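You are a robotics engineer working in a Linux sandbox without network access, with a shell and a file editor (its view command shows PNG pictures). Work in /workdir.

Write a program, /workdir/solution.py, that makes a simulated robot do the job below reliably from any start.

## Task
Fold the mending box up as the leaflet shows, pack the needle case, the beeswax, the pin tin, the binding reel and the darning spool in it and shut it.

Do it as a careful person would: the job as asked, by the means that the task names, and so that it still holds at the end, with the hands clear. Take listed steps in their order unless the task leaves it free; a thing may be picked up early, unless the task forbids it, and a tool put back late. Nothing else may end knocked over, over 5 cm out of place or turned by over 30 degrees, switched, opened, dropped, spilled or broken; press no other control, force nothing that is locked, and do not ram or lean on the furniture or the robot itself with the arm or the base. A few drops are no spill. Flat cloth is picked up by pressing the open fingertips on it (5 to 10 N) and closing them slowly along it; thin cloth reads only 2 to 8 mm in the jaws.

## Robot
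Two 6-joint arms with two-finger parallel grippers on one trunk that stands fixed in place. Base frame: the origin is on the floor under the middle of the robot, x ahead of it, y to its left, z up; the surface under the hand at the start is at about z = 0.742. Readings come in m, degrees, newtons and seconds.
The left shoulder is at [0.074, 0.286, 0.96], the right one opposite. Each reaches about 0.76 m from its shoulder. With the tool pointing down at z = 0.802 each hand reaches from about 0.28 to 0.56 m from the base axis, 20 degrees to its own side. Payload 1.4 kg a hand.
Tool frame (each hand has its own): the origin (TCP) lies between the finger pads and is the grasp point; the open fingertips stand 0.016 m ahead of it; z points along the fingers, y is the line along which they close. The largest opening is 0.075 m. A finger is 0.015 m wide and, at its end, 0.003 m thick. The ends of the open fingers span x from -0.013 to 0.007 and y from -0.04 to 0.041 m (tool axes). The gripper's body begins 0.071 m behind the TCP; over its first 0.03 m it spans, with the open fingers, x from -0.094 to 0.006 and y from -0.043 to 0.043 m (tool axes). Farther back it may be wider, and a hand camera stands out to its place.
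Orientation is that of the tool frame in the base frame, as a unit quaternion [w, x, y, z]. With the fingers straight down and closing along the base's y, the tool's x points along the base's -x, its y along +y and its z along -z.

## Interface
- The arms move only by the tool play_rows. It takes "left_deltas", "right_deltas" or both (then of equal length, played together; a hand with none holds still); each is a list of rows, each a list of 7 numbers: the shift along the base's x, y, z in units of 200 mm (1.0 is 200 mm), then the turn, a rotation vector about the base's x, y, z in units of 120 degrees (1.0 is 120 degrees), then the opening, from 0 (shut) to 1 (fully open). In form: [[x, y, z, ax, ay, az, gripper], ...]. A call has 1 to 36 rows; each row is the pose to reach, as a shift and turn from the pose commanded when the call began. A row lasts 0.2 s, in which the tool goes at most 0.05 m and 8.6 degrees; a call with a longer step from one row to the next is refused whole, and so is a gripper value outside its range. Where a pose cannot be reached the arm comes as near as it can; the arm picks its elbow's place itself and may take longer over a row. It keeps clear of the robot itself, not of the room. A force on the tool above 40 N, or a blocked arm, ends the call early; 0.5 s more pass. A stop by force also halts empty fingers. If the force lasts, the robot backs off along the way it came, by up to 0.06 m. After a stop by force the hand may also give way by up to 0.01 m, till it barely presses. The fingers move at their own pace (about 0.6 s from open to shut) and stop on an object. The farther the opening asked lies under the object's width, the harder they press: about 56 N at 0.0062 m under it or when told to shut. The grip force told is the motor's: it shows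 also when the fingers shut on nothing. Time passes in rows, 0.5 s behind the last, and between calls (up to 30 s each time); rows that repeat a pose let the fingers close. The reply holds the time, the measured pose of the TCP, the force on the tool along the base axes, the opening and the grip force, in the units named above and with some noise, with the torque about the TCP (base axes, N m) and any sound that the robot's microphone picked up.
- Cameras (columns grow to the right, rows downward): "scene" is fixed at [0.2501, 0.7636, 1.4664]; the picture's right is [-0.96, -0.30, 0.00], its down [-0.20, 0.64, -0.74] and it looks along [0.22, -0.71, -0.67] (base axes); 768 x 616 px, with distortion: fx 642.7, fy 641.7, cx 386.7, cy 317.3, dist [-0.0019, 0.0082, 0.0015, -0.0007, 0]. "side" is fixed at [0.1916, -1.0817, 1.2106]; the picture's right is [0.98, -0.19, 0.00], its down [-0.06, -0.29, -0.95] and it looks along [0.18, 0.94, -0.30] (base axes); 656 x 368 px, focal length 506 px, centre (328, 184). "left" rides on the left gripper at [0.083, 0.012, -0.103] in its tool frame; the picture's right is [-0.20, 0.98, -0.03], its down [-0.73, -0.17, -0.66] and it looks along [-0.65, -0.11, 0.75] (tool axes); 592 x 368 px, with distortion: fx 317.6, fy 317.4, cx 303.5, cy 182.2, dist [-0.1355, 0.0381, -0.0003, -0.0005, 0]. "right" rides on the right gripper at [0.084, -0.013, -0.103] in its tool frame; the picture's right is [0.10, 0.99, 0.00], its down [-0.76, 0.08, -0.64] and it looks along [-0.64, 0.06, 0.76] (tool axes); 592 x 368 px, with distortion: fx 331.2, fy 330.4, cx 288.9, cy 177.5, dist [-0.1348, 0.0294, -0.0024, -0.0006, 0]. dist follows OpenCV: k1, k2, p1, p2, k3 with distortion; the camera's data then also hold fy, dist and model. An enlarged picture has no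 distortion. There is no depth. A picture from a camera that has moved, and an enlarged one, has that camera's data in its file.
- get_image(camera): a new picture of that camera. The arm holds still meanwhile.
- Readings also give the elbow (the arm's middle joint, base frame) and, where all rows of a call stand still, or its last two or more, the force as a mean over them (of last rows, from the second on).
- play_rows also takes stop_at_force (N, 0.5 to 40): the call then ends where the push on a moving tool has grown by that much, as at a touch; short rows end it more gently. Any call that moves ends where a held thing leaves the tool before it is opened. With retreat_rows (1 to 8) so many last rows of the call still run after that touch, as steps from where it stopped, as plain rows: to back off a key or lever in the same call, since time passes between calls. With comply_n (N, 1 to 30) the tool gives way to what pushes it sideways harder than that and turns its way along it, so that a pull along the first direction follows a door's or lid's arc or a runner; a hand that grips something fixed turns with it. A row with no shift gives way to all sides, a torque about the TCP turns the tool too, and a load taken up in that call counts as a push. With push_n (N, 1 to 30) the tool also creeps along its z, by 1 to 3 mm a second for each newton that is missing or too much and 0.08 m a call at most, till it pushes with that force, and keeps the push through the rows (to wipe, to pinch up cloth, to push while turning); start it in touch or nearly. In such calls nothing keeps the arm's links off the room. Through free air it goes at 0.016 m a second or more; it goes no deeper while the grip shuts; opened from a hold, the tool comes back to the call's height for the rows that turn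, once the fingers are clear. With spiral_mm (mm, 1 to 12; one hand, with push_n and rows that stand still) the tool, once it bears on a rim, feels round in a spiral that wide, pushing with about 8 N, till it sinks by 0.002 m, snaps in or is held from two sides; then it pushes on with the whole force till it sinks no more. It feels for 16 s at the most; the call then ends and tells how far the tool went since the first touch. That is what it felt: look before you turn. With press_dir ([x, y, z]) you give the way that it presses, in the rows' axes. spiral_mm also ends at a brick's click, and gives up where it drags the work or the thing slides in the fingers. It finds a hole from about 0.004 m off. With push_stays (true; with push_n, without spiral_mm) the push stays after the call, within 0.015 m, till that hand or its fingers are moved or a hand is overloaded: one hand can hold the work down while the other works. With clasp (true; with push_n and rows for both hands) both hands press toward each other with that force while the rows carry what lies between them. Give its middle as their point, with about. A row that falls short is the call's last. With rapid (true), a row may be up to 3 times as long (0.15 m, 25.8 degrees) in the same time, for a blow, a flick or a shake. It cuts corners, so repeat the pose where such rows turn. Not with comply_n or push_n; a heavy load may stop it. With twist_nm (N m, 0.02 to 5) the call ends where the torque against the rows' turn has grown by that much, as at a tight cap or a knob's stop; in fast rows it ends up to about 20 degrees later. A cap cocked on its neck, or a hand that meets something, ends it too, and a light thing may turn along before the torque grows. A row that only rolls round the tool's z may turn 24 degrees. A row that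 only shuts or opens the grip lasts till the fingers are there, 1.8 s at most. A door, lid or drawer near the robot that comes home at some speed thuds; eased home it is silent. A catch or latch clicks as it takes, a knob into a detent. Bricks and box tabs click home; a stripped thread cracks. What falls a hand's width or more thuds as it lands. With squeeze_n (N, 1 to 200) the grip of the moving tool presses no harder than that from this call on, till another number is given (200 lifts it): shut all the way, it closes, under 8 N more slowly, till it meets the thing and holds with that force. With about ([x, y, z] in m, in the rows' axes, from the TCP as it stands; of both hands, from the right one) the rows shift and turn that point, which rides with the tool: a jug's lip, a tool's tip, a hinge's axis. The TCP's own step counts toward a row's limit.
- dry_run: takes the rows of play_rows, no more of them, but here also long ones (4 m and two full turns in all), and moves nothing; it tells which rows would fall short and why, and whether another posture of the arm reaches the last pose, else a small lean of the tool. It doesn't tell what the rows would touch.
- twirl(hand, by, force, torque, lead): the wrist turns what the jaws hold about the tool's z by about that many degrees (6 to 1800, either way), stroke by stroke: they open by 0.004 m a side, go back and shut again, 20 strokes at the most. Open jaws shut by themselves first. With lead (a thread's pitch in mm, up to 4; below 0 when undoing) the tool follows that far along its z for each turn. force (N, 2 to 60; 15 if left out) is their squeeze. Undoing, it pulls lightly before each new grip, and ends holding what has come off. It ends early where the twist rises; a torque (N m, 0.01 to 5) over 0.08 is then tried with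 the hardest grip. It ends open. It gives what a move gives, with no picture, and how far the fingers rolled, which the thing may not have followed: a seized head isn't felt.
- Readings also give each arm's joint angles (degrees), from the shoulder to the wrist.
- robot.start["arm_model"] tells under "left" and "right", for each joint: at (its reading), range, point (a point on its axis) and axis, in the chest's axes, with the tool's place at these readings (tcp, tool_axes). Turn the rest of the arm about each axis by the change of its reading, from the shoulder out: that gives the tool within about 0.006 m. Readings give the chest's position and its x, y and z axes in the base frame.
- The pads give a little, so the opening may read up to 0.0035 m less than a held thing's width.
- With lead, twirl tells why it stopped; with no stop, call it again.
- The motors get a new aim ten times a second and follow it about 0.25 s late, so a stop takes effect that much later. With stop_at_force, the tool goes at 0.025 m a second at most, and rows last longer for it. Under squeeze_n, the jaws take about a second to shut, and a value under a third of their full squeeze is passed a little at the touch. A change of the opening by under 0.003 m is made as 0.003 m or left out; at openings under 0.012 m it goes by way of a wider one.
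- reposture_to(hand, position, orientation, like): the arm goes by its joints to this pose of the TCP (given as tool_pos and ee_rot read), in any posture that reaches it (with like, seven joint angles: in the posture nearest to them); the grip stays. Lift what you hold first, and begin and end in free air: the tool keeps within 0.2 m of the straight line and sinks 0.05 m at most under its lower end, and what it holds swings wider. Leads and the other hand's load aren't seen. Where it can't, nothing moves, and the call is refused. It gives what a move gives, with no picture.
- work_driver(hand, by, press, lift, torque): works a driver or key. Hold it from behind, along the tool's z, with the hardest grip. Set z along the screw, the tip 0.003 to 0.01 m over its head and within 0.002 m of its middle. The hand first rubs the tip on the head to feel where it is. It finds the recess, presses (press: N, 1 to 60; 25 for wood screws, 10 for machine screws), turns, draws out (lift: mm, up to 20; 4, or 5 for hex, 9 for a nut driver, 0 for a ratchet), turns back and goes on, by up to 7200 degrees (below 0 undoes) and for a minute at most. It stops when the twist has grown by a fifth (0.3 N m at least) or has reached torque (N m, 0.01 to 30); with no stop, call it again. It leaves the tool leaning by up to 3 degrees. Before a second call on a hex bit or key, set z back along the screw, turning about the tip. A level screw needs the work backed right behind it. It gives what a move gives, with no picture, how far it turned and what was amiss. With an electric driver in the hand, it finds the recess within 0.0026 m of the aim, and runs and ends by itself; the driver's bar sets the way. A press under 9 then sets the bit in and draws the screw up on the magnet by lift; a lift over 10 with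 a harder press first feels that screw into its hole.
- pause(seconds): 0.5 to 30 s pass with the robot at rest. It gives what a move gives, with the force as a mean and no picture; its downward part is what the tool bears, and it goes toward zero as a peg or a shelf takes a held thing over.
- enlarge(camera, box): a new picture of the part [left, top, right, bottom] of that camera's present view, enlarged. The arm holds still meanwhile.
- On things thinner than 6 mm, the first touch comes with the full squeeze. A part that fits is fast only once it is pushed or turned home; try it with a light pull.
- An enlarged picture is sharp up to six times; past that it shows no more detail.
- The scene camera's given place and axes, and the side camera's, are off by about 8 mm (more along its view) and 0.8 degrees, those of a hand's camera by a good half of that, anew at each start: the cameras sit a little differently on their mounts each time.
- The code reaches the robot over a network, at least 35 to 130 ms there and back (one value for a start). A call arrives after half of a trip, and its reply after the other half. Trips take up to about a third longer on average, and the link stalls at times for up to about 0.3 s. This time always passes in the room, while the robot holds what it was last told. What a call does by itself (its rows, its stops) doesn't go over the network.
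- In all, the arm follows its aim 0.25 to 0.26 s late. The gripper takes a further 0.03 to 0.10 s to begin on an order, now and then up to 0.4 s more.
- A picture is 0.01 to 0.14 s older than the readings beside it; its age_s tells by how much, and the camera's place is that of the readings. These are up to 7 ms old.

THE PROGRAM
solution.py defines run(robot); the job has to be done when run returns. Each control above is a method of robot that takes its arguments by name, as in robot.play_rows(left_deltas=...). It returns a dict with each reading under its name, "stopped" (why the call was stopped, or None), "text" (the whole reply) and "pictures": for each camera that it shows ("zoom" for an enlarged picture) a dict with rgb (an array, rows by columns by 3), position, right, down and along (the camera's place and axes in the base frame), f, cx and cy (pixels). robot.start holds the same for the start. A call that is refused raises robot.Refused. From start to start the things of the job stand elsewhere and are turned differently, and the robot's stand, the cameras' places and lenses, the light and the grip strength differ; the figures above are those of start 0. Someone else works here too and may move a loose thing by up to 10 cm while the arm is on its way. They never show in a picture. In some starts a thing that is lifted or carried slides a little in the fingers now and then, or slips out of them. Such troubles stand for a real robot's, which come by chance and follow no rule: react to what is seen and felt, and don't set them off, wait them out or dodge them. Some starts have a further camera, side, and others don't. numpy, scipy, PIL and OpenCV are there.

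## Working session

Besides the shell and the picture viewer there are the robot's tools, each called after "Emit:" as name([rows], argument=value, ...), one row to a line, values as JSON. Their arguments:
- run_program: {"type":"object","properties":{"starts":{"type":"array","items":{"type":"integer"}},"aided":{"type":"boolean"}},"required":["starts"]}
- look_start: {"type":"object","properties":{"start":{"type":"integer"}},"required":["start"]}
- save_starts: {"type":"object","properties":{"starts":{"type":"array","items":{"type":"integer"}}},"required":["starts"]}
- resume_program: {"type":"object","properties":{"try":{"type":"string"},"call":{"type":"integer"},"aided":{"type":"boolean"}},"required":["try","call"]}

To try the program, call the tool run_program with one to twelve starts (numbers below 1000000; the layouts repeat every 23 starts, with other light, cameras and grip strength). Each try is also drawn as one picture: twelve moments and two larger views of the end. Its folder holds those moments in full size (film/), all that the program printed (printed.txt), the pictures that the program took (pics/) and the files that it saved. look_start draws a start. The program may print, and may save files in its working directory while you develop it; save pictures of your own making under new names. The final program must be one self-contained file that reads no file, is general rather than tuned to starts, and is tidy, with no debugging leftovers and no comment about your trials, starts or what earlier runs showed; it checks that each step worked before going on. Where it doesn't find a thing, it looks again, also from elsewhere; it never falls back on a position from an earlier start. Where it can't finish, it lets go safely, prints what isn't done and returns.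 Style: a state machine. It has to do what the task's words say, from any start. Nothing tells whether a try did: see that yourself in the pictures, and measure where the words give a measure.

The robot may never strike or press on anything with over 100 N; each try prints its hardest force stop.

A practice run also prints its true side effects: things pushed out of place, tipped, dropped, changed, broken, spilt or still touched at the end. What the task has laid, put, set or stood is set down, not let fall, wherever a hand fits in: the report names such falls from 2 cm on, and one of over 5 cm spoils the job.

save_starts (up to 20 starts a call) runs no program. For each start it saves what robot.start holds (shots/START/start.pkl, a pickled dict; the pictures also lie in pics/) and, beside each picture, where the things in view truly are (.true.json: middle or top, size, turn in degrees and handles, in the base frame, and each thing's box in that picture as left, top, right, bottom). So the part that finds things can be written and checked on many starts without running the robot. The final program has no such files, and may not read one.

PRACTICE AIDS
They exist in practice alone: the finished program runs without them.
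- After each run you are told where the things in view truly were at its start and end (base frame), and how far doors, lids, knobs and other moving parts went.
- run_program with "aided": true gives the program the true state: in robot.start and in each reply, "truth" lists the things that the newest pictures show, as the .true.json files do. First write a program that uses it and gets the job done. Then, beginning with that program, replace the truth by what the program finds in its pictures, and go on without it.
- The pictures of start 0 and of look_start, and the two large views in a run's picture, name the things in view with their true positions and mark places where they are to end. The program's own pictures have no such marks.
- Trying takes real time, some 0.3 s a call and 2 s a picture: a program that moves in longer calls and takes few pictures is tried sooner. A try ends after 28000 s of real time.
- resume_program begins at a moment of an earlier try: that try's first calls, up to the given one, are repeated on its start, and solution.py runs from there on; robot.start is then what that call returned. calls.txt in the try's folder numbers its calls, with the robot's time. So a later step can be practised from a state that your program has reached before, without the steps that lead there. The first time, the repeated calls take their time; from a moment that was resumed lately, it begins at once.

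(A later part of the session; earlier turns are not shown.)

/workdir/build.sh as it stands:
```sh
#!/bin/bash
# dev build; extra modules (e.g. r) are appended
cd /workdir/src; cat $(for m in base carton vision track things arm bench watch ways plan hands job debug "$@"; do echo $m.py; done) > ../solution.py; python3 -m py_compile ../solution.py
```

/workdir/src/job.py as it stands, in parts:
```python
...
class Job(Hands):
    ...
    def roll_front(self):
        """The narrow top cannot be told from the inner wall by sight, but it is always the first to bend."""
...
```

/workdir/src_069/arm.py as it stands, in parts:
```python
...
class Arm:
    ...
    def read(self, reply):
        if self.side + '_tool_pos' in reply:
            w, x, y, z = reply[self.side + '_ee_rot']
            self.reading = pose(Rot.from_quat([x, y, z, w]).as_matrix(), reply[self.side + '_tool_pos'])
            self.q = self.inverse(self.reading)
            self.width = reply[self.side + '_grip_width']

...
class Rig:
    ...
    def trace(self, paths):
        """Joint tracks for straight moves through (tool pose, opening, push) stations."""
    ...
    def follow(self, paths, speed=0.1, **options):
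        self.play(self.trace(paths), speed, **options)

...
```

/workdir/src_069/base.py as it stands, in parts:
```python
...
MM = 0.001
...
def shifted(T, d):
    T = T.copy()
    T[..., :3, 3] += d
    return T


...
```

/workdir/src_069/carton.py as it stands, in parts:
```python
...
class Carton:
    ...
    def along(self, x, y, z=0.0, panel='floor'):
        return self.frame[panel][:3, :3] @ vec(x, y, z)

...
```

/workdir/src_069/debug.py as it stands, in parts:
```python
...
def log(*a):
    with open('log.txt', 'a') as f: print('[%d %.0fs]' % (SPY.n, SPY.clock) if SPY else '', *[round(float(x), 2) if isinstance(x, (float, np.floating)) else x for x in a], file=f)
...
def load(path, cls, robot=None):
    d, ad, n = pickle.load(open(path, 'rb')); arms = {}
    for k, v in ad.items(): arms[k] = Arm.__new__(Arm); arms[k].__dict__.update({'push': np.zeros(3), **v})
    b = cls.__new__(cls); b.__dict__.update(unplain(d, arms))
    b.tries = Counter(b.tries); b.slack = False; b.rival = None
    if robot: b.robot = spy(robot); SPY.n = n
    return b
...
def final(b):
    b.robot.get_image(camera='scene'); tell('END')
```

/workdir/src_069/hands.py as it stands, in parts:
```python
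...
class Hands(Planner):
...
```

```bash
cd /workdir; tail -14 runs/071_start313/log.txt | cut -c1-150; tail -14 runs/071_start312/log.txt | cut -c1-150; sed -n 120,330p runs/071_start305/log.txt | grep -v "glance\|SAVED" | cut -c1-170
```

```text
[954 1640s] == tucking right x=0 skew=-15 flip=1 0.41
[958 1646s]   glance 497 0.95 ERR 0.5mm 0.0 
[976 1665s]     . tuck err [-2.23 -0.06 -1.42] F 2.4 w 44.5 flap=74/70 lid=64/63
[981 1669s]     . tuck err [-1.98 -0.95  0.56] F 3.4 w 44.9 flap=91/92 lid=66/65
[986 1673s]     . tuck err [-2.04 -0.74 -0.96] F 3.9 w 44.9 back=85/90 flap=100/107 lid=75/68
[992 1677s]     . tuck err [-1.96 -0.07 -0.55] F 4.2 w 44.9 back=85/90 flap=115/118 lid=79/72
[998 1683s]     . tuck err [-2.96  5.02  0.97] F 4.2 w 44.2 flap=129/116 lid=79/78
[1000 1684s]     . free err [-2.09  4.89  4.86] F 2.0 w 49.6 flap=119/97 lid=75/79
[1002 1685s]     . free err [-2.38  2.61  2.95] F 2.0 w 52.9 flap=96/97 lid=77/79
[1004 1686s]     . free err [-2.1   0.42  1.65] F 2.0 w 52.6 flap=96/97 lid=77/79
[1006 1688s]     . shut err [-2.73  0.47 -0.78] F 4.0 w 52.6 flap=88/90 lid=92/90
[1008 1690s]     . press err [-3.9   0.64  0.52] F 12.0 w 52.5 flap=88/90 lid=92/90
[1015 1710s]   survey (0.383 0.080 34) back=88 lid=94 flap=85 433 0.77 ERR 3.1mm 0.6 
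[1016 1710s] END | TRUE [0.399, 0.078, 0.745] 33.0 0 back=86.6 rearL=89.3 rearR=89.3
[972 1580s] == tucking right x=0 skew=-30 flip=1 0.39
[976 1586s]   glance 441 0.92 ERR 0.6mm 0.2 
[994 1604s]     . tuck err [-3.36  0.47 -2.39] F 2.4 w 45.5 flap=72/70 lid=64/63
[999 1608s]     . tuck err [-3.2  -1.07 -0.13] F 3.4 w 45.8 flap=88/92 lid=66/65
[1004 1611s]     . tuck err [-2.94 -0.27 -1.33] F 3.9 w 45.8 flap=104/107 lid=71/68
[1010 1615s]     . tuck err [-3.16 -0.39 -1.85] F 4.2 w 45.8 flap=116/118 lid=76/72
[1016 1620s]     . tuck err [-3.62  4.22  0.48] F 4.2 w 45.8 flap=123/116 lid=80/78
[1018 1622s]     . free err [-2.9   5.05  0.38] F 2.0 w 49.8 flap=114/97 lid=78/79
[1020 1623s]     . free err [-2.59  2.79  0.01] F 2.0 w 52.9 flap=96/97 lid=79/79
[1022 1624s]     . free err [-2.61  2.49 -1.05] F 2.0 w 52.9 flap=96/97 lid=80/79
[1024 1626s]     . shut err [-3.11  2.14  0.07] F 4.0 w 52.8 flap=90/90 lid=91/90
[1026 1628s]     . press err [-4.39  2.53  1.66] F 12.0 w 52.8 flap=89/90 lid=91/90
[1033 1648s]   survey (0.420 0.076 40) back=89 lid=93 flap=85 456 0.83 ERR 3.1mm 0.9 
[1034 1648s] END | TRUE [0.426, 0.079, 0.747] 41.0 0 back=90.5 rearR=89.9
[504 834s]   survey (0.302 0.280 -168) front=26 818 0.95 ERR 1.1mm 0.7 
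[504 834s] == carrying left panel=sideL along=-40 angle=95 skew=0 flip=-1 0.87
[512 846s]     . grip err [ 5.29 -1.23 -0.26] F 0.0 w 2.3 sideL=92/75
[519 860s]   survey (0.297 0.281 -169) sideL=85 804 0.95 ERR 1.2mm 0.5 
[519 860s] place [   0.34    0.32 -168.58] 0.66 2.83 0.05
[519 860s] == carrying left panel=sideL along=-40 angle=0 skew=0 flip=1 1.0
[528 872s]     . grip err [ 0.93  1.3  -1.7 ] F 0.0 w 1.9 
[534 880s]   survey (0.340 0.320 -169)  911 0.95 ERR 0.5mm 0.5 
[534 880s] == carrying left panel=sideR along=-40 angle=95 skew=0 flip=1 0.89
[545 894s]     . grip err [-6.29 -0.1   2.61] F 0.0 w 2.3 sideR=92/78
[552 908s]   survey (0.350 0.320 -169) sideR=84 900 0.95 ERR 1.1mm 0.1 
[555 921s] == rolling left x=0 skew=0 flip=1 tilt=30 0.48
[565 930s]     . raise err [-0.25  0.15  6.62] F 2.0 w 11.4 front=32/25 top=1/8
[567 931s]     . raise err [ 4.12 -1.63  1.49] F 0.8 w 25.8 front=49/46 top=4/8
[570 934s]     . raise err [ 2.85 -1.54  0.28] F 1.7 w 44.5 front=68/68 inner=5/5
[572 935s]     . raise err [-2.47  2.04  0.68] F 2.0 w 44.5 earR=92/88 front=91/90 inner=6/5 top=8/8
[574 936s]     . roll err [3.49 1.53 1.17] F 5.0 w 44.1 earL=110/92 earR=109/88 front=92/91 inner=12/13 top=16/15
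[576 938s]     . roll err [3.04 0.05 1.66] F 4.8 w 44.5 earL=112/92 earR=110/88 front=92/91 inner=12/13 top=30/30
[578 938s]     . roll err [ 2.74 -0.12  2.15] F 5.1 w 44.5 earL=112/92 earR=110/88 front=92/91 inner=12/13 top=44/45
[580 940s]     . roll err [ 2.92 -2.2  -0.28] F 5.5 w 44.5 earL=112/92 earR=110/88 front=92/91 inner=12/13 top=64/60
[585 943s]     . roll err [ 2.35 -4.12  3.66] F 8.8 w 44.5 earL=111/92 earR=110/88 front=92/91 inner=14/13 top=71/75
[588 945s]     . roll err [ 2.   -3.68  7.36] F 9.9 w 41.8 earL=111/92 earR=111/88 front=92/91 inner=14/13 sideL=90/84 sideR=89/84 top=81/90
[590 946s]     . roll err [ 2.42 -0.86 10.86] F 10.5 w 39.1 earL=110/92 earR=110/88 front=91/90 inner=15/25 sideL=92/84 sideR=92/84 top=86/92
[592 948s]     . roll err [ 2.82  2.12 15.27] F 9.7 w 36.5 earL=110/92 earR=109/88 front=91/90 inner=15/38 sideL=92/84 sideR=92/84 top=86/92
[594 949s]     . roll err [ 3.19  5.25 18.53] F 8.7 w 33.8 earL=109/92 earR=109/88 front=91/90 inner=17/50 sideL=92/84 sideR=92/84 top=85/92
[594 949s] STUCK lock the front wall the card is jammed
[602 965s]   survey (0.349 0.319 -169) front=40 inner=30 742 0.88 front inner ERR 1.4mm 0.2 inner+27 top+43 front-12
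[603 974s]    astray left [9.76 2.33] [0.99 1.12 1.67]
[606 976s]   survey (0.349 0.319 -169) front=49 inner=109 897 0.78 front inner ERR 1.6mm 0.1 inner+106 top+58
[607 985s]    astray left [9.73 2.87] [0. 0. 0.]
[610 987s]   survey (0.349 0.319 -169) front=59 inner=62 1183 0.90 front inner ERR 1.3mm 0.1 inner+59 top-64 front+7
[612 998s]   survey (0.349 0.319 -169) front=52 inner=90 1205 0.79 inner ERR 1.3mm 0.1 inner+87 top+51
[614 1009s]   survey (0.349 0.319 -169) front=52 inner=90 1345 0.79 inner ERR 1.2mm 0.1 inner+87 top+51
[614 1009s] == carrying left panel=sideL along=0 angle=95 skew=0 flip=1 0.91
[626 1033s]     . grip err [ 0.89 -0.4  -0.29] F 0.0 w 2.3 inner=3/90 sideL=92/85 top=48/100
[633 1045s]   survey (0.349 0.319 -168) sideL=85 752 0.89 ERR 1.2mm 0.6 inner+115 top-52 front-4
[633 1045s] == carrying left panel=sideR along=-40 angle=95 skew=0 flip=1 0.93
[645 1062s]     . grip err [-6.16  0.99  1.27] F 0.0 w 2.3 front=52/48 inner=3/118 sideR=92/84 top=48/-4
[652 1077s]   survey (0.361 0.322 -168) sideR=84 769 0.88 ERR 0.7mm 0.1 inner+119 top-48
[655 1089s] == rolling left x=0 skew=0 flip=1 tilt=30 0.37
[666 1099s]     . raise err [ 0.34 11.14 11.01] F 5.0 w 59.7 front=76/51 inner=3/66 top=48/57
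[668 1100s]     . raise err [-3.49  1.61  3.46] F 1.4 w 59.7 front=69/64 inner=3/66 top=48/57
[671 1102s]     . raise err [-3.1  -1.5   1.12] F 1.5 w 59.7 front=75/77 inner=3/66 top=48/57
[673 1103s]     . raise err [-2.75 -2.8   1.15] F 1.8 w 59.7 front=85/90 inner=3/66 top=48/57
[675 1105s]     . roll err [  1.99 -24.    -4.37] F 5.5 w 41.4 front=40/90 inner=73/25 top=47/92
[677 1107s]     . roll err [  2.1  -20.12  -0.54] F 2.4 w 40.7 front=46/90 inner=83/38 top=37/92
[682 1110s]     . roll err [-10.26 -14.99   3.78] F 3.0 w 40.3 front=54/90 inner=86/50 top=29/92
[682 1110s] STUCK lock the front wall the card is jammed
[690 1126s]   survey (0.361 0.320 -168) front=49 inner=-9 788 0.93 inner ERR 0.8mm 0.2 inner-57 top+53
[692 1136s]   survey (0.361 0.320 -168) front=49 inner=-9 880 0.93 inner ERR 0.6mm 0.1 inner-57 top+52
[694 1145s]   survey (0.361 0.320 -168) front=49 inner=-8 982 0.88 top inner ERR 0.5mm 0.1 inner-56 top+52
[696 1157s]   survey (0.361 0.320 -168) front=49 inner=-10 1163 0.85 inner ERR 0.5mm 0.1 inner-57 top+53
[698 1167s]   survey (0.362 0.320 -168) front=49 inner=-14 1365 0.83 inner ERR 0.4mm 0.1 inner-62 top+56
[698 1167s] == carrying left panel=sideR along=0 angle=95 skew=0 flip=1 0.91
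[710 1191s]     . grip err [-3.69  0.6   0.06] F 0.0 w 2.3 inner=48/-14 sideR=92/84 top=38/94
[717 1205s]   survey (0.369 0.320 -168) sideR=84 774 0.91 ERR 1.0mm 0.2 inner-61 top+56
[717 1205s] == carrying left panel=sideL along=-40 angle=95 skew=0 flip=-1 0.93
[728 1220s]     . grip err [ 2.13 -1.6  -0.16] F 0.0 w 2.3 inner=48/-13 sideL=92/85 top=38/94
[735 1234s]   survey (0.368 0.321 -168) sideL=85 775 0.91 ERR 0.6mm 0.1 inner-60 top+55
[735 1234s] place [   0.34    0.32 -182.94] 0.56 2.41 0.05
[735 1234s] == carrying left panel=sideL along=40 angle=0 skew=0 flip=1 0.97
[747 1253s]     . grip err [ 1.38 -1.11 -3.37] F 0.0 w 1.9 inner=48/26 top=38/58
[753 1261s]   survey (0.339 0.320 178)  763 0.92 top ERR 0.9mm 0.6 inner-19 top+18
[755 1267s]   survey (0.339 0.319 178)  833 0.93 ERR 1.1mm 0.6 inner-18 top+17
[759 1284s] == rolling left x=0 skew=0 flip=1 tilt=30 0.61
[767 1291s]     . raise err [ 2.61 12.33  8.14] F 5.0 w 60.0 front=77/51 inner=48/29 top=48/55
[769 1292s]     . raise err [2.01 3.16 0.87] F 1.6 w 60.0 front=71/64 inner=48/29 top=48/55
[772 1294s]     . raise err [ 1.85 -0.23 -1.83] F 1.6 w 60.0 front=76/77 inner=48/29 top=48/55
[774 1295s]     . raise err [ 1.44 -1.4  -1.67] F 1.8 w 60.0 front=88/90 inner=48/29 top=48/55
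[776 1297s]     . roll err [  1.03  -9.79 -11.1 ] F 5.0 w 46.0 front=56/91 inner=52/13 top=54/75
[778 1298s]     . roll err [ 0.73 -9.12 -8.08] F 2.4 w 43.7 front=59/91 inner=65/13 top=47/90
[780 1299s]     . roll err [ 1.53 -6.39 -6.4 ] F 0.8 w 41.4 earR=96/90 front=64/90 inner=84/25 top=31/92
[782 1301s]     . roll err [ 1.02 -3.36 -4.1 ] F 0.0 w 39.1 earL=99/94 earR=100/90 front=70/90 inner=104/38 top=10/92
[784 1302s]     . roll err [ 0.98 -0.64 -2.79] F 0.0 w 38.4 earL=104/94 earR=105/90 front=75/90 inner=110/50 top=4/92
[786 1302s]     . roll err [ 1.07  2.16 -1.9 ] F 0.0 w 38.4 earL=108/94 earR=108/90 front=78/90 inner=111/62 sideR=90/84 top=4/92
[788 1303s]     . roll err [ 1.29  2.22 -0.62] F 0.0 w 38.4 earL=104/94 earR=104/90 front=76/90 inner=111/74 sideR=91/84 top=7/92
[790 1304s]     . press err [1.5  2.79 0.13] F 0.0 w 38.4 earL=103/94 earR=104/90 front=76/90 inner=111/90 sideR=91/84 top=7/90
[790 1304s] STUCK lock the front wall the fingers missed the card
[798 1321s]   survey (0.339 0.319 178) front=53 inner=-12 744 0.90 inner ERR 0.8mm 0.6 inner-75 top+68
[800 1330s]   survey (0.339 0.319 178) front=48 inner=-5 971 0.90 inner ERR 0.9mm 0.6 inner-68 top+65 front-4
[802 1336s]   survey (0.339 0.320 178) front=48 inner=-4 1100 0.87 inner ERR 0.9mm 0.6 inner-67 top+64 front-4
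[804 1346s]   survey (0.339 0.319 178) front=48 inner=-5 1132 0.83 top inner ERR 1.5mm 0.6 inner-68 top+65 front-4
[806 1357s]   survey (0.339 0.319 178) front=48 inner=-5 1242 0.81 inner ERR 1.5mm 0.6 inner-68 top+65 front-4
[806 1357s] == carrying left panel=sideR along=0 angle=95 skew=0 flip=1 0.91
[818 1378s]     . grip err [-4.24  0.1   1.06] F 0.0 w 2.3 front=52/48 inner=63/-5 sideR=92/84 top=22/87
[825 1393s]   survey (0.349 0.319 178) sideR=84 753 0.92 top ERR 0.8mm 0.7 inner-68 top+64 front-4
[827 1400s]   survey (0.349 0.319 178) sideR=84 883 0.91 ERR 0.8mm 0.7 inner-68 top+63 front-4
[827 1400s] == carrying left panel=sideL along=-40 angle=95 skew=0 flip=-1 0.93
[839 1412s]     . grip err [1.09 0.37 4.49] F 0.0 w 2.3 front=52/48 inner=63/-5 sideL=92/85 top=22/85
[846 1428s]   survey (0.347 0.319 178) sideL=85 744 0.91 top ERR 0.2mm 0.2 inner-67 top+63 front-4
[848 1434s]   survey (0.347 0.319 178) sideL=85 807 0.89 ERR 0.6mm 0.2 inner-68 top+63 front-5
[852 1450s] == rolling left x=0 skew=0 flip=1 tilt=30 0.6
[862 1459s]     . raise err [ 1.79 12.99 10.12] F 5.0 w 61.6 front=74/49 inner=63/25 top=22/57
[864 1460s]     . raise err [1.51 2.59 2.59] F 1.2 w 61.6 front=67/62 inner=63/25 top=22/57
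[867 1462s]     . raise err [ 1.55 -1.97 -0.92] F 1.2 w 61.6 front=70/76 inner=63/25 top=22/57
[870 1464s]     . raise err [ 1.79 -1.44  0.29] F 2.7 w 61.6 front=86/90 inner=63/25 top=22/57
[872 1466s]     . roll err [  1.86 -11.17  -9.92] F 5.0 w 46.4 front=53/91 inner=63/13 top=21/75
[873 1468s]   REPLY ['stopped in row 1 (left hand): the held thing left the tool; the commanded pose is now the measured one']
[875 1469s]     . roll err [ -4.03 -10.53  -5.72] F 2.7 w 42.6 front=59/91 inner=61/13 top=22/90
[877 1470s]     . roll err [ 0.93 -8.42 -3.89] F 1.5 w 41.0 front=61/90 inner=59/25 top=20/92
[878 1472s]   REPLY ['stopped in row 1 (left hand): the held thing left the tool; the commanded pose is now the measured one']
[880 1474s]     . roll err [ 0.87 -7.09 -2.16] F 0.0 w 36.5 front=63/90 inner=57/38 top=18/92
[882 1475s]     . roll err [ 0.8 -6.9 -0.4] F 0.0 w 30.4 front=67/90 inner=52/50 top=13/92
[883 1476s]   REPLY ['stopped in row 1 (left hand): the held thing left the tool; the commanded pose is now the measured one']
[885 1478s]     . roll err [-0.67 -5.05  0.58] F 0.0 w 28.1 front=58/90 inner=50/62 top=23/92
[887 1479s]     . roll err [-1.02 -5.44  0.56] F 0.0 w 21.3 front=59/90 inner=44/74 top=19/92
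[889 1480s]     . press err [-0.99  3.72  2.64] F 0.0 w 4.6 front=82/90 inner=13/90 top=3/90
[891 1484s] STUCK lock the front wall the double wall does not close
[897 1501s]    astray right [9.9  2.43] [2.07 0.1  4.3 ]
[901 1502s]   survey (0.348 0.319 178) front=48 inner=72 754 0.87 inner ERR 0.5mm 0.1 inner+43 top+59
[903 1513s]   survey (0.348 0.319 178) front=48 inner=105 808 0.84 inner ERR 0.9mm 0.1 inner+76 top+53
[905 1521s]   survey (0.348 0.319 178) front=49 inner=117 926 0.77 inner ERR 0.7mm 0.1 inner+88 top+58
[907 1531s]   survey (0.348 0.319 178) front=48 inner=77 1148 0.80 inner ERR 0.5mm 0.1 inner+49 top+57
[909 1543s]   survey (0.348 0.319 178) front=48 inner=103 1371 0.74 inner ERR 0.2mm 0.1 inner+74 top+57
[909 1543s] == carrying left panel=sideL along=0 angle=95 skew=0 flip=1 0.92
[920 1567s]     . grip err [ 1.74 -1.19  5.11] F 0.0 w 2.3 inner=28/102 sideL=92/85 top=23/79
[925 1580s]    astray left [8.89 1.03] [1.28 4.59 4.05]
[929 1581s]   survey (0.347 0.319 178) sideL=85 751 0.87 ERR 0.5mm 0.1 inner+74 top+51
[929 1581s] == carrying left panel=sideR along=-40 angle=95 skew=0 flip=1 0.92
[940 1596s]     . grip err [-3.95  0.65  1.16] F 0.0 w 2.3 inner=28/103 sideR=92/83 top=23/74
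[947 1611s]   survey (0.358 0.317 178) sideR=85 678 0.79 ERR 0.9mm 0.6 inner+77 top+50
[950 1624s] == rolling left x=0 skew=0 flip=1 tilt=30 0.55
[959 1632s]     . raise err [ 2.11 12.06 10.27] F 5.0 w 60.4 front=72/47 inner=28/122 top=23/56
[961 1633s]     . raise err [1.42 2.53 2.19] F 1.4 w 60.0 front=66/62 inner=28/122 top=23/56
[964 1635s]     . raise err [ 1.27 -1.25 -0.78] F 1.3 w 60.0 front=72/76 inner=28/122 top=23/56
[967 1637s]     . raise err [ 1.21 -1.2  -0.68] F 2.4 w 60.4 front=87/90 inner=28/122 top=23/56
[969 1639s]     . roll err [  0.19 -20.99  -3.41] F 5.5 w 42.6 front=44/90 inner=85/25 top=29/92
[971 1640s]     . roll err [  0.22 -17.98  -1.13] F 2.8 w 42.2 front=48/90 inner=86/38 top=30/92
[973 1641s]     . roll err [ -0.13 -13.61   1.83] F 0.9 w 42.2 front=54/90 inner=86/50 top=29/92
[978 1644s]     . roll err [ 0.16 -9.79  4.05] F 2.8 w 42.2 front=58/90 inner=86/62 top=29/92
[983 1647s]     . roll err [ 0.35 -8.96  5.95] F 6.5 w 42.2 front=56/90 inner=86/74 top=31/92
[985 1649s]     . press err [ 0.34 -7.53  5.83] F 0.0 w 42.2 front=56/90 inner=86/90 top=31/90
[985 1649s] STUCK lock the front wall the fingers missed the card
[993 1666s]   survey (0.359 0.318 178) front=79 inner=98 662 0.76 front ERR 1.1mm 0.6 inner+56 top+56 front+26
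[995 1672s]   survey (0.358 0.318 178) front=50 inner=-24 966 0.92 inner ERR 0.2mm 0.7 inner-65 top+60
[997 1680s]   survey (0.358 0.318 178) front=50 inner=-16 1253 0.93 inner ERR 0.5mm 0.7 inner-57 top+53
[999 1689s]   survey (0.357 0.317 178) front=44 inner=-8 1258 0.81 inner ERR 0.8mm 0.8 inner-50 top+63 front-8
[1001 1699s]   survey (0.358 0.317 178) front=50 inner=-13 1654 0.90 inner ERR 0.8mm 0.8 inner-54 top+51
[1001 1699s] == carrying left panel=sideR along=0 angle=95 skew=0 flip=1 0.91
[1013 1723s]     . grip err [-3.75  0.22  1.31] F 0.0 w 2.3 inner=41/-13 sideR=92/84 top=25/76
[1020 1737s]   survey (0.367 0.319 178) sideR=84 752 0.92 top ERR 0.8mm 0.7 inner-55 top+50
[1022 1744s]   survey (0.367 0.319 178) sideR=84 869 0.89 ERR 0.5mm 0.7 inner-53 top+49
[1022 1744s] == carrying left panel=sideL along=-40 angle=95 skew=0 flip=-1 0.93
[1032 1757s]     . grip err [ 2.13 -0.61  0.79] F 0.0 w 2.3 inner=41/-12 sideL=92/85 top=25/74
[1039 1772s]   survey (0.365 0.320 177) sideL=85 756 0.92 top ERR 1.0mm 0.5 inner-54 top+49
[1041 1778s]   survey (0.365 0.320 177) sideL=85 899 0.91 ERR 0.8mm 0.4 inner-52 top+48
[1043 1793s]    astray right [11.21  0.59] [0. 0. 0.]
[1047 1799s] == rolling left x=0 skew=0 flip=1 tilt=30 0.53
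[1054 1806s]     . raise err [-1.47  5.24  0.29] F 2.0 w 28.9 front=62/50 inner=45/11 top=29/62
[1056 1807s]     . raise err [0.73 2.82 1.08] F 1.0 w 41.0 front=66/64 inner=48/11 top=32/62
[1058 1809s]     . raise err [ 0.21  0.6  -0.49] F 0.8 w 46.7 front=73/77 inner=53/11 top=36/62
[1060 1810s]     . raise err [-0.55 -1.53  0.53] F 0.6 w 46.7 front=80/90 inner=54/11 top=38/62
[1062 1811s]     . roll err [-0.31 -1.62 -3.71] F 5.0 w 46.7 front=81/91 inner=59/13 top=41/60
[1064 1812s]     . roll err [ 0.11 -3.56 -4.88] F 4.3 w 46.7 front=81/91 inner=67/13 top=47/75
[1066 1813s]     . roll err [-3.54 -4.47 -2.37] F 3.1 w 42.6 front=84/91 inner=75/13 top=49/90
[1068 1815s]     . roll err [ 1.52 -0.42 -0.13] F 2.9 w 39.5 front=84/90 inner=78/25 top=49/92
[1070 1816s]     . roll err [1.69 0.54 0.81] F 2.1 w 37.6 front=86/90 inner=80/38 top=53/92
[1072 1817s]     . roll err [1.56 1.97 1.72] F 1.3 w 31.9 front=87/90 inner=85/50 top=56/92
[1074 1819s]     . roll err [1.82 1.42 1.78] F 0.6 w 25.1 front=88/90 inner=93/62 top=59/92
[1076 1820s]     . roll err [1.37 0.82 2.93] F 0.0 w 20.5 front=88/90 inner=100/74 top=61/92
[1078 1821s]     . press err [ 1.44 -1.23  3.53] F 0.0 w 8.4 front=90/90 inner=114/90 top=66/90
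[1083 1827s]     . lock err [ -0.56 -13.41   3.54] F 13.6 w 15.2 ('pin', [-0.0, 18.0, -16.0]) front=90/90 inner=114/90 top=66/90
[1086 1830s]     . lock err [  0.74 -13.13  -5.07] F 16.4 w 15.2 ('pin', [0.0, 17.0, -16.0]) front=90/90 inner=114/90 top=66/90
[1089 1833s]     . lock err [  1.46 -13.35  -4.91] F 19.8 w 15.2 ('pin', [0.0, 17.0, -16.0]) front=90/90 inner=114/90 top=66/90
[1099 1858s]   survey (0.367 0.329 177) front=57 inner=-2 712 0.87 inner ERR 1.1mm 0.2 inner-69 top+59 front+5
[1101 1867s]   survey (0.366 0.330 177) front=53 inner=2 839 0.86 inner ERR 1.2mm 0.2 inner-65 top+58
[1103 1875s]   survey (0.367 0.329 177) front=47 inner=8 1051 0.85 top inner ERR 1.1mm 0.2 inner-60 top+57 front-5
[1105 1884s]   survey (0.367 0.329 177) front=53 inner=3 1192 0.80 inner ERR 0.9mm 0.2 top+57 inner-64
[1107 1894s]   survey (0.367 0.329 177) front=51 inner=4 1398 0.78 inner ERR 0.4mm 0.2 inner-63 top+56
[1107 1894s] == carrying left panel=sideL along=-40 angle=95 skew=0 flip=-1 0.93
[1119 1915s]     . grip err [ 2.66 -0.09  2.63] F 0.0 w 2.3 inner=67/5 sideL=92/85 top=30/86
[1126 1930s]   survey (0.364 0.330 177) sideL=85 728 0.89 ERR 1.2mm 0.7 inner-62 top+55
[1126 1930s] == carrying left panel=sideR along=-40 angle=95 skew=0 flip=1 0.92
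[1137 1945s]     . grip err [-6.65 -0.41  2.27] F 0.0 w 2.3 inner=67/5 sideR=92/83 top=30/86
[1144 1960s]   survey (0.376 0.330 176) sideR=85 767 0.90 ERR 0.5mm 0.4 inner-61 top+55
[1145 1960s] END | TRUE [0.374, 0.31, 0.74] 176.0 0 earL=89.6 earR=89.9 front=52.3 inner=66.9 rearR=85.2 sideR=84.2 top=30
```

```bash
cd /workdir; cat > roll.sh <<'EOS'
#!/bin/bash
for r in "$@"; do for d in runs/${r}_start*; do [ -f $d/log.txt ] || continue; python3 - $d <<'EOF'
import sys,re
L=open(sys.argv[1]+'/log.txt').read().splitlines()
idx=[i for i,l in enumerate(L) if '== rolling' in l]
for i in idx[:1]:
    sides={}
    for l in L[:i]:
        if 'survey' in l: sides.update(dict(re.findall(r'(side[LR])=(\d+) ',l)))
    ears=[];F=[];z=[];end=''
    for l in L[i+1:i+30]:
        m=re.search(r'\. (raise|roll|press) err \[(.*?)\] F (\S+) w \S+(.*)',l)
        if m:
            d=dict(re.findall(r'(\w+)=(-?\d+)/',m[4]))
            if m[1]=='roll': ears.append('%s/%s'%(d.get('earL','-'),d.get('earR','-'))); F.append(float(m[3])); z.append(float(m[2].split()[2])); fr=d.get('front') if len(F)==2 else locals().get('fr')
        if 'STUCK' in l: end=l[-20:]
        if '==' in l: break
    if F: print(sys.argv[1][5:].replace('_start',' '),' '.join(x.split('=')[-1] for x in L[i].split()[4:9]),'sides',sides.get('sideL'),sides.get('sideR'),'front',fr,' '.join(ears[1:9:1]),'F',max(F),'z',max(z),end)
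EOF
done; done
EOS
chmod +x roll.sh; ./roll.sh 057 061 067 069 071
```

```text
057 228 left 0 0 1 30 sides 87 87 front 91 99/99 99/99 99/99 99/99 99/99 -/- -/- -/- F 7.3 z 3.6 
057 229 right 0 -40 -1 30 sides 87 87 front 91 98/98 98/98 98/98 98/99 -/94 -/94 -/- -/- F 6.3 z 3.08 
057 232 right 0 0 -1 30 sides 85 85 front 92 105/107 105/107 104/107 104/106 104/106 92/92 90/- 89/- F 10.5 z 6.36 
057 233 right 0 -20 -1 30 sides 86 86 front 91 99/98 99/98 99/98 99/99 98/99 93/- 92/- 92/- F 7.3 z 3.0 
057 234 right 0 -20 -1 30 sides 88 86 front 91 -/96 -/96 -/96 -/98 -/- -/- -/- -/- F 7.2 z 3.14 
057 235 right 0 -20 -1 30 sides 86 86 front 91 100/99 100/99 100/99 99/99 98/98 93/93 -/- -/- F 7.8 z 4.48 
057 237 right 0 -40 -1 20 sides 87 88 front 91 -/- -/- -/93 -/94 -/94 -/92 -/- -/- F 6.3 z 4.41 
057 239 right 0 -20 -1 30 sides 85 85 front 91 101/102 101/102 101/102 100/99 -/92 -/- -/- -/- F 7.5 z 5.45 
057 246 right 0 -40 -1 20 sides 86 86 front 91 92/- 92/- 95/95 96/96 94/94 93/93 92/- -/- F 6.7 z 3.52 
057 247 right 0 -20 -1 30 sides 87 87 front 91 93/93 93/94 95/96 96/97 95/96 94/94 92/93 92/92 F 6.5 z 3.59 
057 250 right 30 -40 -1 30 sides 88 85 front 91 98/97 98/97 98/98 98/99 94/94 93/- 93/- 92/- F 7.0 z 2.59 
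061 256 right 0 0 1 30 sides 87 86 front 91 93/- 93/- 95/- 96/96 95/- 93/- 92/- 92/- F 6.5 z 3.69 
061 257 right 0 -20 -1 30 sides 87 87 front 91 -/- -/- -/93 -/94 -/94 -/- -/- -/- F 6.0 z 2.67 
061 272 left 0 0 1 30 sides 87 85 front 91 100/97 100/97 100/98 99/99 99/99 -/93 -/93 -/92 F 7.4 z 3.8 
067 276 right -30 0 -1 30 sides 87 86 front 91 100/102 100/102 100/102 100/102 -/94 -/- -/- -/- F 9.6 z 4.08 
067 277 right 0 0 -1 30 sides 87 86 front 91 -/- -/- -/- 94/- -/- -/- -/- -/- F 6.5 z 1.96 
067 278 right 0 -20 -1 30 sides 87 87 front 91 95/94 95/94 96/95 97/96 94/94 -/94 -/- -/- F 7.2 z 3.4 
067 279 right 0 -20 -1 30 sides 85 86 front 91 98/100 98/100 98/100 99/100 99/100 94/- 94/- 93/- F 6.4 z 3.75 
067 280 right 0 -40 -1 30 sides 86 86 front 91 -/92 -/92 -/94 95/95 -/94 -/93 -/92 -/92 F 7.3 z 4.81 
067 281 right 0 -20 -1 30 sides 85 87 front 91 96/97 96/97 96/97 98/98 94/94 94/94 93/- 92/- F 6.4 z 2.97 
067 282 right 0 0 -1 30 sides 85 88 front 91 97/99 97/99 97/99 98/- 98/98 -/- -/- -/- F 6.5 z 4.27 now the measured one
067 285 right 0 -20 -1 30 sides 86 88 front 91 95/- 95/- 95/- 96/96 94/- 93/- -/- -/- F 7.5 z 2.66 
067 286 right 0 -40 -1 20 sides 87 86 front 91 -/- -/- 93/93 94/93 93/93 93/92 92/- -/- F 7.0 z 4.25 
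067 287 right 30 0 1 30 sides 87 86 front 91 -/93 -/93 -/94 96/95 -/95 -/93 -/92 -/- F 6.4 z 3.45 
069 288 right 0 0 -1 30 sides 86 85 front 91 103/103 103/103 103/103 103/103 -/- -/- -/- -/- F 9.9 z 4.4 
069 289 right 0 -20 -1 30 sides 86 86 front 91 97/98 97/98 97/98 99/98 -/- -/- -/- -/- F 6.5 z 3.27 
069 290 right 0 -20 -1 30 sides 87 87 front 91 -/97 -/97 -/97 98/98 -/97 -/- -/- -/- F 6.9 z 4.14 now the measured one
069 291 right 0 -20 -1 30 sides 87 86 front 91 95/95 95/95 95/96 96/97 94/94 -/93 -/92 -/92 F 7.4 z 2.73 
069 292 left 0 0 1 30 sides 86 85 front 91 99/99 99/99 99/99 100/99 96/96 92/92 91/91 90/90 F 8.0 z 3.54 
069 293 left 0 0 1 30 sides 86 84 front 91 105/102 105/102 105/102 104/102 -/94 -/93 -/92 -/92 F 9.8 z 3.08 
069 294 right 0 -40 -1 30 sides 86 86 front 91 99/98 99/98 99/98 99/99 98/98 -/- -/- -/- F 7.8 z 2.41 
069 295 left 0 40 1 30 sides 86 85 front 91 99/98 99/98 99/98 99/99 99/99 94/- 94/- 93/- F 7.0 z 3.58 
069 297 right 0 -40 -1 20 sides 88 86 front 91 -/- -/- -/93 -/93 -/93 -/- -/- -/- F 6.7 z 4.03 
069 298 right 0 -40 -1 30 sides 88 86 front 91 -/93 -/96 -/96 -/96 -/97 -/94 -/93 -/- F 7.3 z 3.38 
071 305 left 0 0 1 30 sides 85 84 front 92 112/110 112/110 112/110 111/110 111/111 110/110 110/109 109/109 F 10.5 z 18.53 l the card is jammed
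071 309 right 0 -20 -1 30 sides 87 87 front 91 -/94 -/94 -/95 96/96 -/94 -/94 -/93 -/92 F 7.1 z 3.31 
071 310 right 0 -20 -1 30 sides 86 86 front 91 98/99 98/99 98/99 99/99 94/- 94/- 93/- 92/- F 7.1 z 1.74 
071 311 right 0 -40 -1 30 sides 87 86 front 91 -/92 -/92 94/94 95/96 95/95 93/93 -/92 -/91 F 6.9 z 2.93 
071 312 right 0 -20 -1 30 sides 87 85 front 91 102/103 102/103 102/103 102/103 102/103 -/- -/- -/- F 10.5 z 5.34 
071 313 right 0 -20 -1 30 sides 87 86 front 91 100/99 100/99 100/99 99/99 94/- 93/- 93/- -/- F 7.0 z 2.2 
071 314 left 0 0 1 30 sides 88 85 front 91 100/98 100/98 100/99 100/99 97/98 94/94 93/93 -/92 F 5.1 z 5.64 
071 315 left 0 0 1 30 sides 87 85 front 91 105/102 105/102 105/102 105/102 103/100 -/- -/- -/- F 10.5 z 3.26 
071 316 right 0 -40 -1 30 sides 87 86 front 91 94/93 94/93 94/95 95/97 94/94 93/93 -/- -/- F 7.6 z 6.5 
071 317 left 0 0 1 30 sides 87 87 front 91 97/97 97/97 97/97 98/98 96/96 -/94 -/94 -/- F 7.6 z 3.09 
```

```bash
cd /workdir; python3 - <<'EOF'
import glob,re
for d in sorted(glob.glob('runs/071_start*')+glob.glob('runs/069_start*')):
    L=open(d+'/log.txt').read().splitlines()
    out=[]
    for i,l in enumerate(L):
        if '== side_fold' in l and 'angle=152' in l:
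            s='side'+re.search(r'ear=(\w+)',l)[1][-1]
            seg=L[i+1:i+9]
            b=[x for x in seg if '. bend' in x]; sv=[x for x in seg if 'survey' in x]
            if b and sv: out.append('%s %s max %s rest %s'%(l.split()[4][0],' '.join(x.split('=')[1] for x in l.split()[5:9]),re.findall(s+r'=(\d+)',b[0])[:1],re.findall(s+r'=(\d+)',sv[0])[:1]))
    print(d[5:],' | '.join(out).replace("['",'').replace("']",''))
print()
for d in sorted(glob.glob('runs/071_start*')+glob.glob('runs/069_start*')):
    L=open(d+'/log.txt').read().splitlines()
    i=[i for i,l in enumerate(L) if '== rolling' in l][0]
    ys=[]
    for l in L[i+1:i+25]:
        m=re.search(r'\. (roll) err \[(.*?)\] F (\S+) w \S+(.*)',l)
        if m: ys.append('%5.1f'%float(m[2].split()[1]))
    print(d[5:],' '.join(ys[:11]))
EOF
grep -n "def locked" -A4 src/carton.py; grep -n "def find_carton" -A45 src/track.py
```

```text
069_start288 l rearL 24 40 1 max 142 rest 85 | l rearR 36 10 -1 max 141 rest 86
069_start289 l rearL 12 40 1 max 143 rest 86 | l rearR 36 40 -1 max 143 rest 85
069_start290 l rearL 36 40 1 max 143 rest 85 | l rearR 24 40 -1 max 144 rest 86
069_start291 r earR 12 25 1 max 142 rest 85 | l rearL 24 -20 -1 max 144 rest 87
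069_start292 l rearL 24 40 1 max 143 rest 85 | l rearR 36 25 1 max 142 rest 85
069_start293 r earR 0 25 1 max 141 rest 84 | l rearL 24 -5 -1 max 143 rest 87
069_start294 l rearR 36 25 1 max 142 rest 85 | l rearL 36 40 1 max 142 rest 86
069_start295 r earR 0 25 1 max 142 rest 85 | l rearL 12 -5 -1 max 143 rest 87
069_start297 l rearL 0 -5 -1 max 143 rest 86 | l rearR 12 -5 1 max 143 rest 87
069_start298 l rearL 12 -20 -1 max 144 rest 87 | l rearR 36 -5 1 max 142 rest 86
071_start305 l earL 36 25 1 max 142 rest 85 | r rearR 36 40 -1 max 141 rest 84
071_start309 l rearL 12 -20 -1 max 143 rest 87 | l rearR 24 -5 1 max 143 rest 86
071_start310 l rearR 36 10 -1 max 143 rest 85 | l rearL 0 25 1 max 142 rest 86
071_start311 l rearL 36 40 1 max 144 rest 86 | l rearR 36 40 -1 max 143 rest 86
071_start312 l rearR 36 40 -1 max 143 rest 85 | l rearL 36 40 1 max 142 rest 86
071_start313 l rearR 36 40 1 max 142 rest 85 | l rearL 36 40 1 max 143 rest 86
071_start314 l rearL 12 -20 -1 max 144 rest 87 | l earR 36 10 1 max 141 rest 85
071_start315 l earR 24 40 -1 max 142 rest 85 | l rearL 0 -20 -1 max 143 rest 86
071_start316 r earR 0 25 1 max 141 rest 85 | l rearL 24 -5 -1 max 143 rest 86
071_start317 l rearL 12 -20 -1 max 143 rest 86 | l rearR 24 -5 1 max 142 rest 87

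069_start288  -1.5  -0.8  -0.4  -3.7  -5.3 -10.6  -6.4   0.2   2.1   2.5   3.2
069_start289  -0.0   0.9   0.3  -2.2  -3.1  -5.4  -2.6   0.2   3.2   5.0   4.2
069_start290   2.2   0.8   0.8  -3.0  -4.0  -4.1  -3.5   1.8   2.9   3.9   4.7
069_start291   0.4   1.3   0.4  -2.4  -3.2  -5.0  -5.2  -2.8   3.5   4.3   3.4
069_start292  -0.4  -0.3  -0.6  -4.0  -5.2  -5.7  -8.9  -3.2   3.4   3.8   3.3
069_start293   2.6   0.9   1.2  -2.6  -4.7  -8.2  -3.8   1.1   3.8   3.8   3.7
069_start294   4.0   1.9   2.2  -0.7  -1.6  -2.8  -4.8  -0.5   4.9   4.5   4.4
069_start295  -0.1  -0.2  -0.0  -2.8  -3.2  -3.1  -3.6   2.0   3.8   3.3   3.1
069_start297   5.3   1.3   2.3   0.7  -0.0  -1.1  -1.1  -0.3   5.4   3.1   2.7
069_start298   4.8  -1.4  -3.1  -5.1  -5.4  -5.6  -5.5  -0.1   5.9   5.6   5.1
071_start305   1.5   0.1  -0.1  -2.2  -4.1  -3.7  -0.9   2.1   5.2
071_start309   2.1  -0.4   1.0  -1.5  -3.1  -5.3  -3.2  -2.7   3.5   2.2   4.4
071_start310  -0.1  -0.7  -1.2  -5.0  -6.4  -8.2  -3.3   1.9   2.4   4.5   3.6
071_start311   2.4   1.0   1.1  -1.8  -2.2  -2.5  -1.1  -1.2   2.8   3.9   4.1
071_start312  -1.8  -1.5  -2.5  -6.7  -8.4  -8.3 -13.0  -4.1   2.8   2.8   3.0
071_start313  -1.3  -1.2  -1.8  -4.5  -5.8  -8.2  -4.6   0.8   3.0   3.9   4.5
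071_start314  -0.6  -1.7  -2.9  -6.9  -7.9  -2.0  -4.1   2.6   2.8   4.2   3.6
071_start315  -1.2  -1.8  -2.6  -5.9  -7.5  -8.3 -14.2  -7.7   2.0   2.2   3.4
071_start316   4.3   2.5   2.5   1.1  -1.0  -3.0  -2.0  -2.0   3.6   3.9   4.2
071_start317   1.6   0.0   1.2  -1.2  -2.3  -3.1  -2.7   1.1   2.5   2.2   2.6
224:def find_carton(guess, shots, reach, turn, worked=()):
225-    """Fit the carton to the shots, from a guess that is poor for the creases just worked."""
226-    def refined(box):
227-        creases = dict.fromkeys(SIDES, 1.5) | {name: 8 if name in worked else 3 for name in box.loose}
228-        return fit(box.bent(front=89, **box.held) if box.locked else box, shots, (0, 0, 0.03, 0.004, 0.004, 0), creases, (7, 4, 3, 2))
229-
230-    box = search_place(guess, shots, reach, turn)
231-    for creases in [worked[:2]] * (len(worked) > 1) + [[crease] for crease in worked]:
232-        if creases[0] in box.loose:
233-            box = search_angles(box, shots, *creases)
234-    result = refined(box)
235-    box = result.box
236-    for crease in NAMES[1:]:
237-        if crease in box.loose and share(result.found, [crease])[1] < 0.5:
238-            box = search_angles(box, shots, crease)
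239-    return result if box.angles == result.box.angles else refined(box)
240-
241-
242-def lead(box, shots, crease):
243-    """By how much the shots bear out a crease's angle better than any quite different one."""
244-    rivals = [box.bent(**{crease: angle}) for angle in range(0, 105, 4) if abs(angle - box[crease]) > 20]
245-    return credit(box, shots).sum() - max(credit(rival, shots).sum() for rival in rivals)
246-
247-
248-def in_doubt(result, shots, crease, worked):
249-    """Whether the pictures gainsay a panel, or leave open how one stands that was just worked."""
250-    sought = sum((f['index'] == NAMES.index(crease)).sum() for f in result.found)
251-    gainsaid = share(result.found, [crease])[1] < 0.4 and sought > 20
252-    return gainsaid or worked and (result.doubt.get(crease, 9) > 1.2 or lead(result.box, shots, crease) < 9)
```

```bash
cd /workdir; grep -n "SAVED" runs/071_start305/log.txt | head -12; grep -n "locked" src/carton.py; grep -n "class Stuck" -A8 src/*.py | head -20; cat > src/e2.py <<'EOF'

DRAWS = (0, 4, 8, 12)
def drawn(b, stations, draw):
    return [s._replace(T=shifted(s.T, b.box.along(0, -draw * MM * np.interp(s.box['top'] + s.box['inner'], (43, 73, 117, 140), (0, 1, 1, 0))))) for s in stations]
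_bear = Hands.bear
def bear(b, arm, stations, leeway=0.018):
    if stations[0].phase != 'roll': return _bear(b, arm, stations, leeway)
    first = 0
    for draw in DRAWS:
        log('DRAW', draw)
        S = drawn(b, stations, draw)
        if draw == DRAWS[-1]: return _bear(b, arm, S[first:])
        try: _bear(b, arm, S[first:7])
        except Stuck as e: log('stuck', e)
        first = 2
        b.follow({arm: [(s.T, s.gap, s.push / 2) for s in S[5:1:-1]]}, 0.05); trace(b, arm, S[2])
Hands.bear = bear
def run(robot):
    b = load('/workdir/runs/071_start305/ck_lock_front.pkl', Job, robot)
    try: b.roll_front()
    except Stuck as e: log('STUCK', e)
    final(b)
EOF
./build.sh e2
```

```text
7:[69 106s] SAVED raise_side
63:[299 517s] SAVED fold_the
115:[484 808s] SAVED raise_front
121:[504 834s] SAVED square_side
135:[552 908s] SAVED lock_front
152:[594 949s] SAVED stuck594
153:[594 949s] SAVED clear_hands
179:[682 1110s] SAVED stuck682
214:[790 1304s] SAVED stuck790
248:[891 1484s] SAVED stuck891
277:[985 1649s] SAVED stuck985
89:        self.locked = bool(self['front'] > 70)  # without its tabs in the floor, the front wall springs open
90:        self.held = {name: angle for name, angle in LOCKED.items() if self.locked and (self['back'] > 20 or not name.startswith('rear'))}
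91:        self.shut = self.locked and bool(self['back'] + self['lid'] > 176)  # without its flap tucked in, so does the lid
src/base.py:105:class Stuck(Exception):
src/base.py-106-    """A step cannot be carried out as things stand."""
src/base.py-107-
src/base.py-108-
src/base.py-109-class Cramped(Stuck):
src/base.py-110-    """There is no place on the bench where the hands can do a step."""
```

Emit:
resume_program(try="071_start305", call=552, aided=true)

```text
start 305: the program ran to its end; ended at 1018 s after 119 calls; force stops 0; side effects: none; picture: runs/072_start305/film.png
truly, at the start (base frame, m): mending box middle [0.344, 0.243, 0.74], turned -102.0 degrees; needle case middle [0.4, -0.188, 0.756], turned -132.0 degrees; mending box inside top [0.346, 0.243, 0.742], turned -102.0 degrees; beeswax middle [0.408, -0.084, 0.757], turned 165.0 degrees; pin tin middle [0.487, -0.129, 0.758], turned 168.0 degrees; binding reel middle [0.539, -0.154, 0.758], turned -106.0 degrees; darning spool middle [0.471, -0.178, 0.763], turned -79.0 degrees; notions board middle [0.458, -0.152, 0.743], turned -99.0 degrees; mending box right side middle [0.32, 0.133, 0.74], turned to 0.0 degrees (shut 90.0, open 0.0); mending box right front ear middle [0.222, 0.154, 0.74], turned to -0.0 degrees (shut 90.0, open 0.0); mending box right back ear middle [0.416, 0.112, 0.74], turned to 0.0 degrees (shut 90.0, open 0.0); mending box front wall middle [0.248, 0.264, 0.74], turned to -0.0 degrees (shut 90.0, open 0.0); mending box wall top middle [0.224, 0.27, 0.74], turned to -0.0 degrees (shut 90.0, open 0.0); mending box back wall middle [0.44, 0.223, 0.74], turned to -0.0 degrees (shut 90.0, open 0.0); mending box inner wall middle [0.2, 0.275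, 0.74], turned to 0.0 degrees (shut 90.0, open 0.0); mending box left side middle [0.368, 0.354, 0.74], turned to 0.0 degrees (shut 90.0, open 0.0)
truly, at the end (base frame, m): mending box middle [0.346, 0.309, 0.74], turned -167.0 degrees; needle case middle [0.399, -0.188, 0.756], turned -132.0 degrees; mending box inside top [0.347, 0.307, 0.742], turned -167.0 degrees; beeswax middle [0.408, -0.084, 0.757], turned 165.0 degrees; pin tin middle [0.487, -0.129, 0.758], turned 168.0 degrees; binding reel middle [0.539, -0.154, 0.758], turned -106.0 degrees; darning spool middle [0.471, -0.178, 0.763], turned -79.0 degrees; mending box right front ear middle [0.266, 0.365, 0.762], turned to 89.5 degrees (shut 90.0, open 0.0); mending box wall top middle [0.329, 0.38, 0.784], turned to 77.8 degrees (shut 90.0, open 0.0); mending box front wall middle [0.329, 0.383, 0.762], turned to 89.5 degrees (shut 90.0, open 0.0); mending box right side middle [0.257, 0.287, 0.762], turned to 88.5 degrees (shut 90.0, open 0.0); mending box inner wall middle [0.33, 0.377, 0.764], turned to 101.0 degrees (shut 90.0, open 0.0); mending box left front ear middle [0.393, 0.395, 0.762], turned to 89.5 degrees (shut 90.0, open 0.0); mending box right back ear middle [0.298, 0.22, 0.762], turned to 85.6 degrees (shut 90.0, open 0.0); mending box left side middle [0.436, 0.33, 0.762], turned to 88.5 degrees (shut 90.0, open 0.0)
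truly, parts that move: mending box right side turns from 90 (shut) to 0 (open) degrees: 0 at the start, -0.5 to 141 on the way, 88.5 at the end; mending box right front ear turns from 90 (shut) to 0 (open) degrees: -0 at the start, -0.8 to 152.7 on the way, 89.5 at the end; mending box right back ear turns from 90 (shut) to 0 (open) degrees: 0 at the start, -8.6 to 144.8 on the way, 85.6 at the end; mending box front wall turns from 90 (shut) to 0 (open) degrees: -0 at the start, -0 to 92.2 on the way, 89.5 at the end; mending box wall top turns from 90 (shut) to 0 (open) degrees: -0 at the start, -0 to 97.1 on the way, 77.8 at the end; mending box back wall turns from 90 (shut) to 0 (open) degrees: -0 at the start, -1.2 to 2.5 on the way, 0 at the end; mending box inner wall turns from 90 (shut) to 0 (open) degrees: 0 at the start, 0 to 109.3 on the way, 101 at the end; mending box left side turns from 90 (shut) to 0 (open) degrees: 0 at the start, 0 to 142.7 on the way, 88.5 at the end
```

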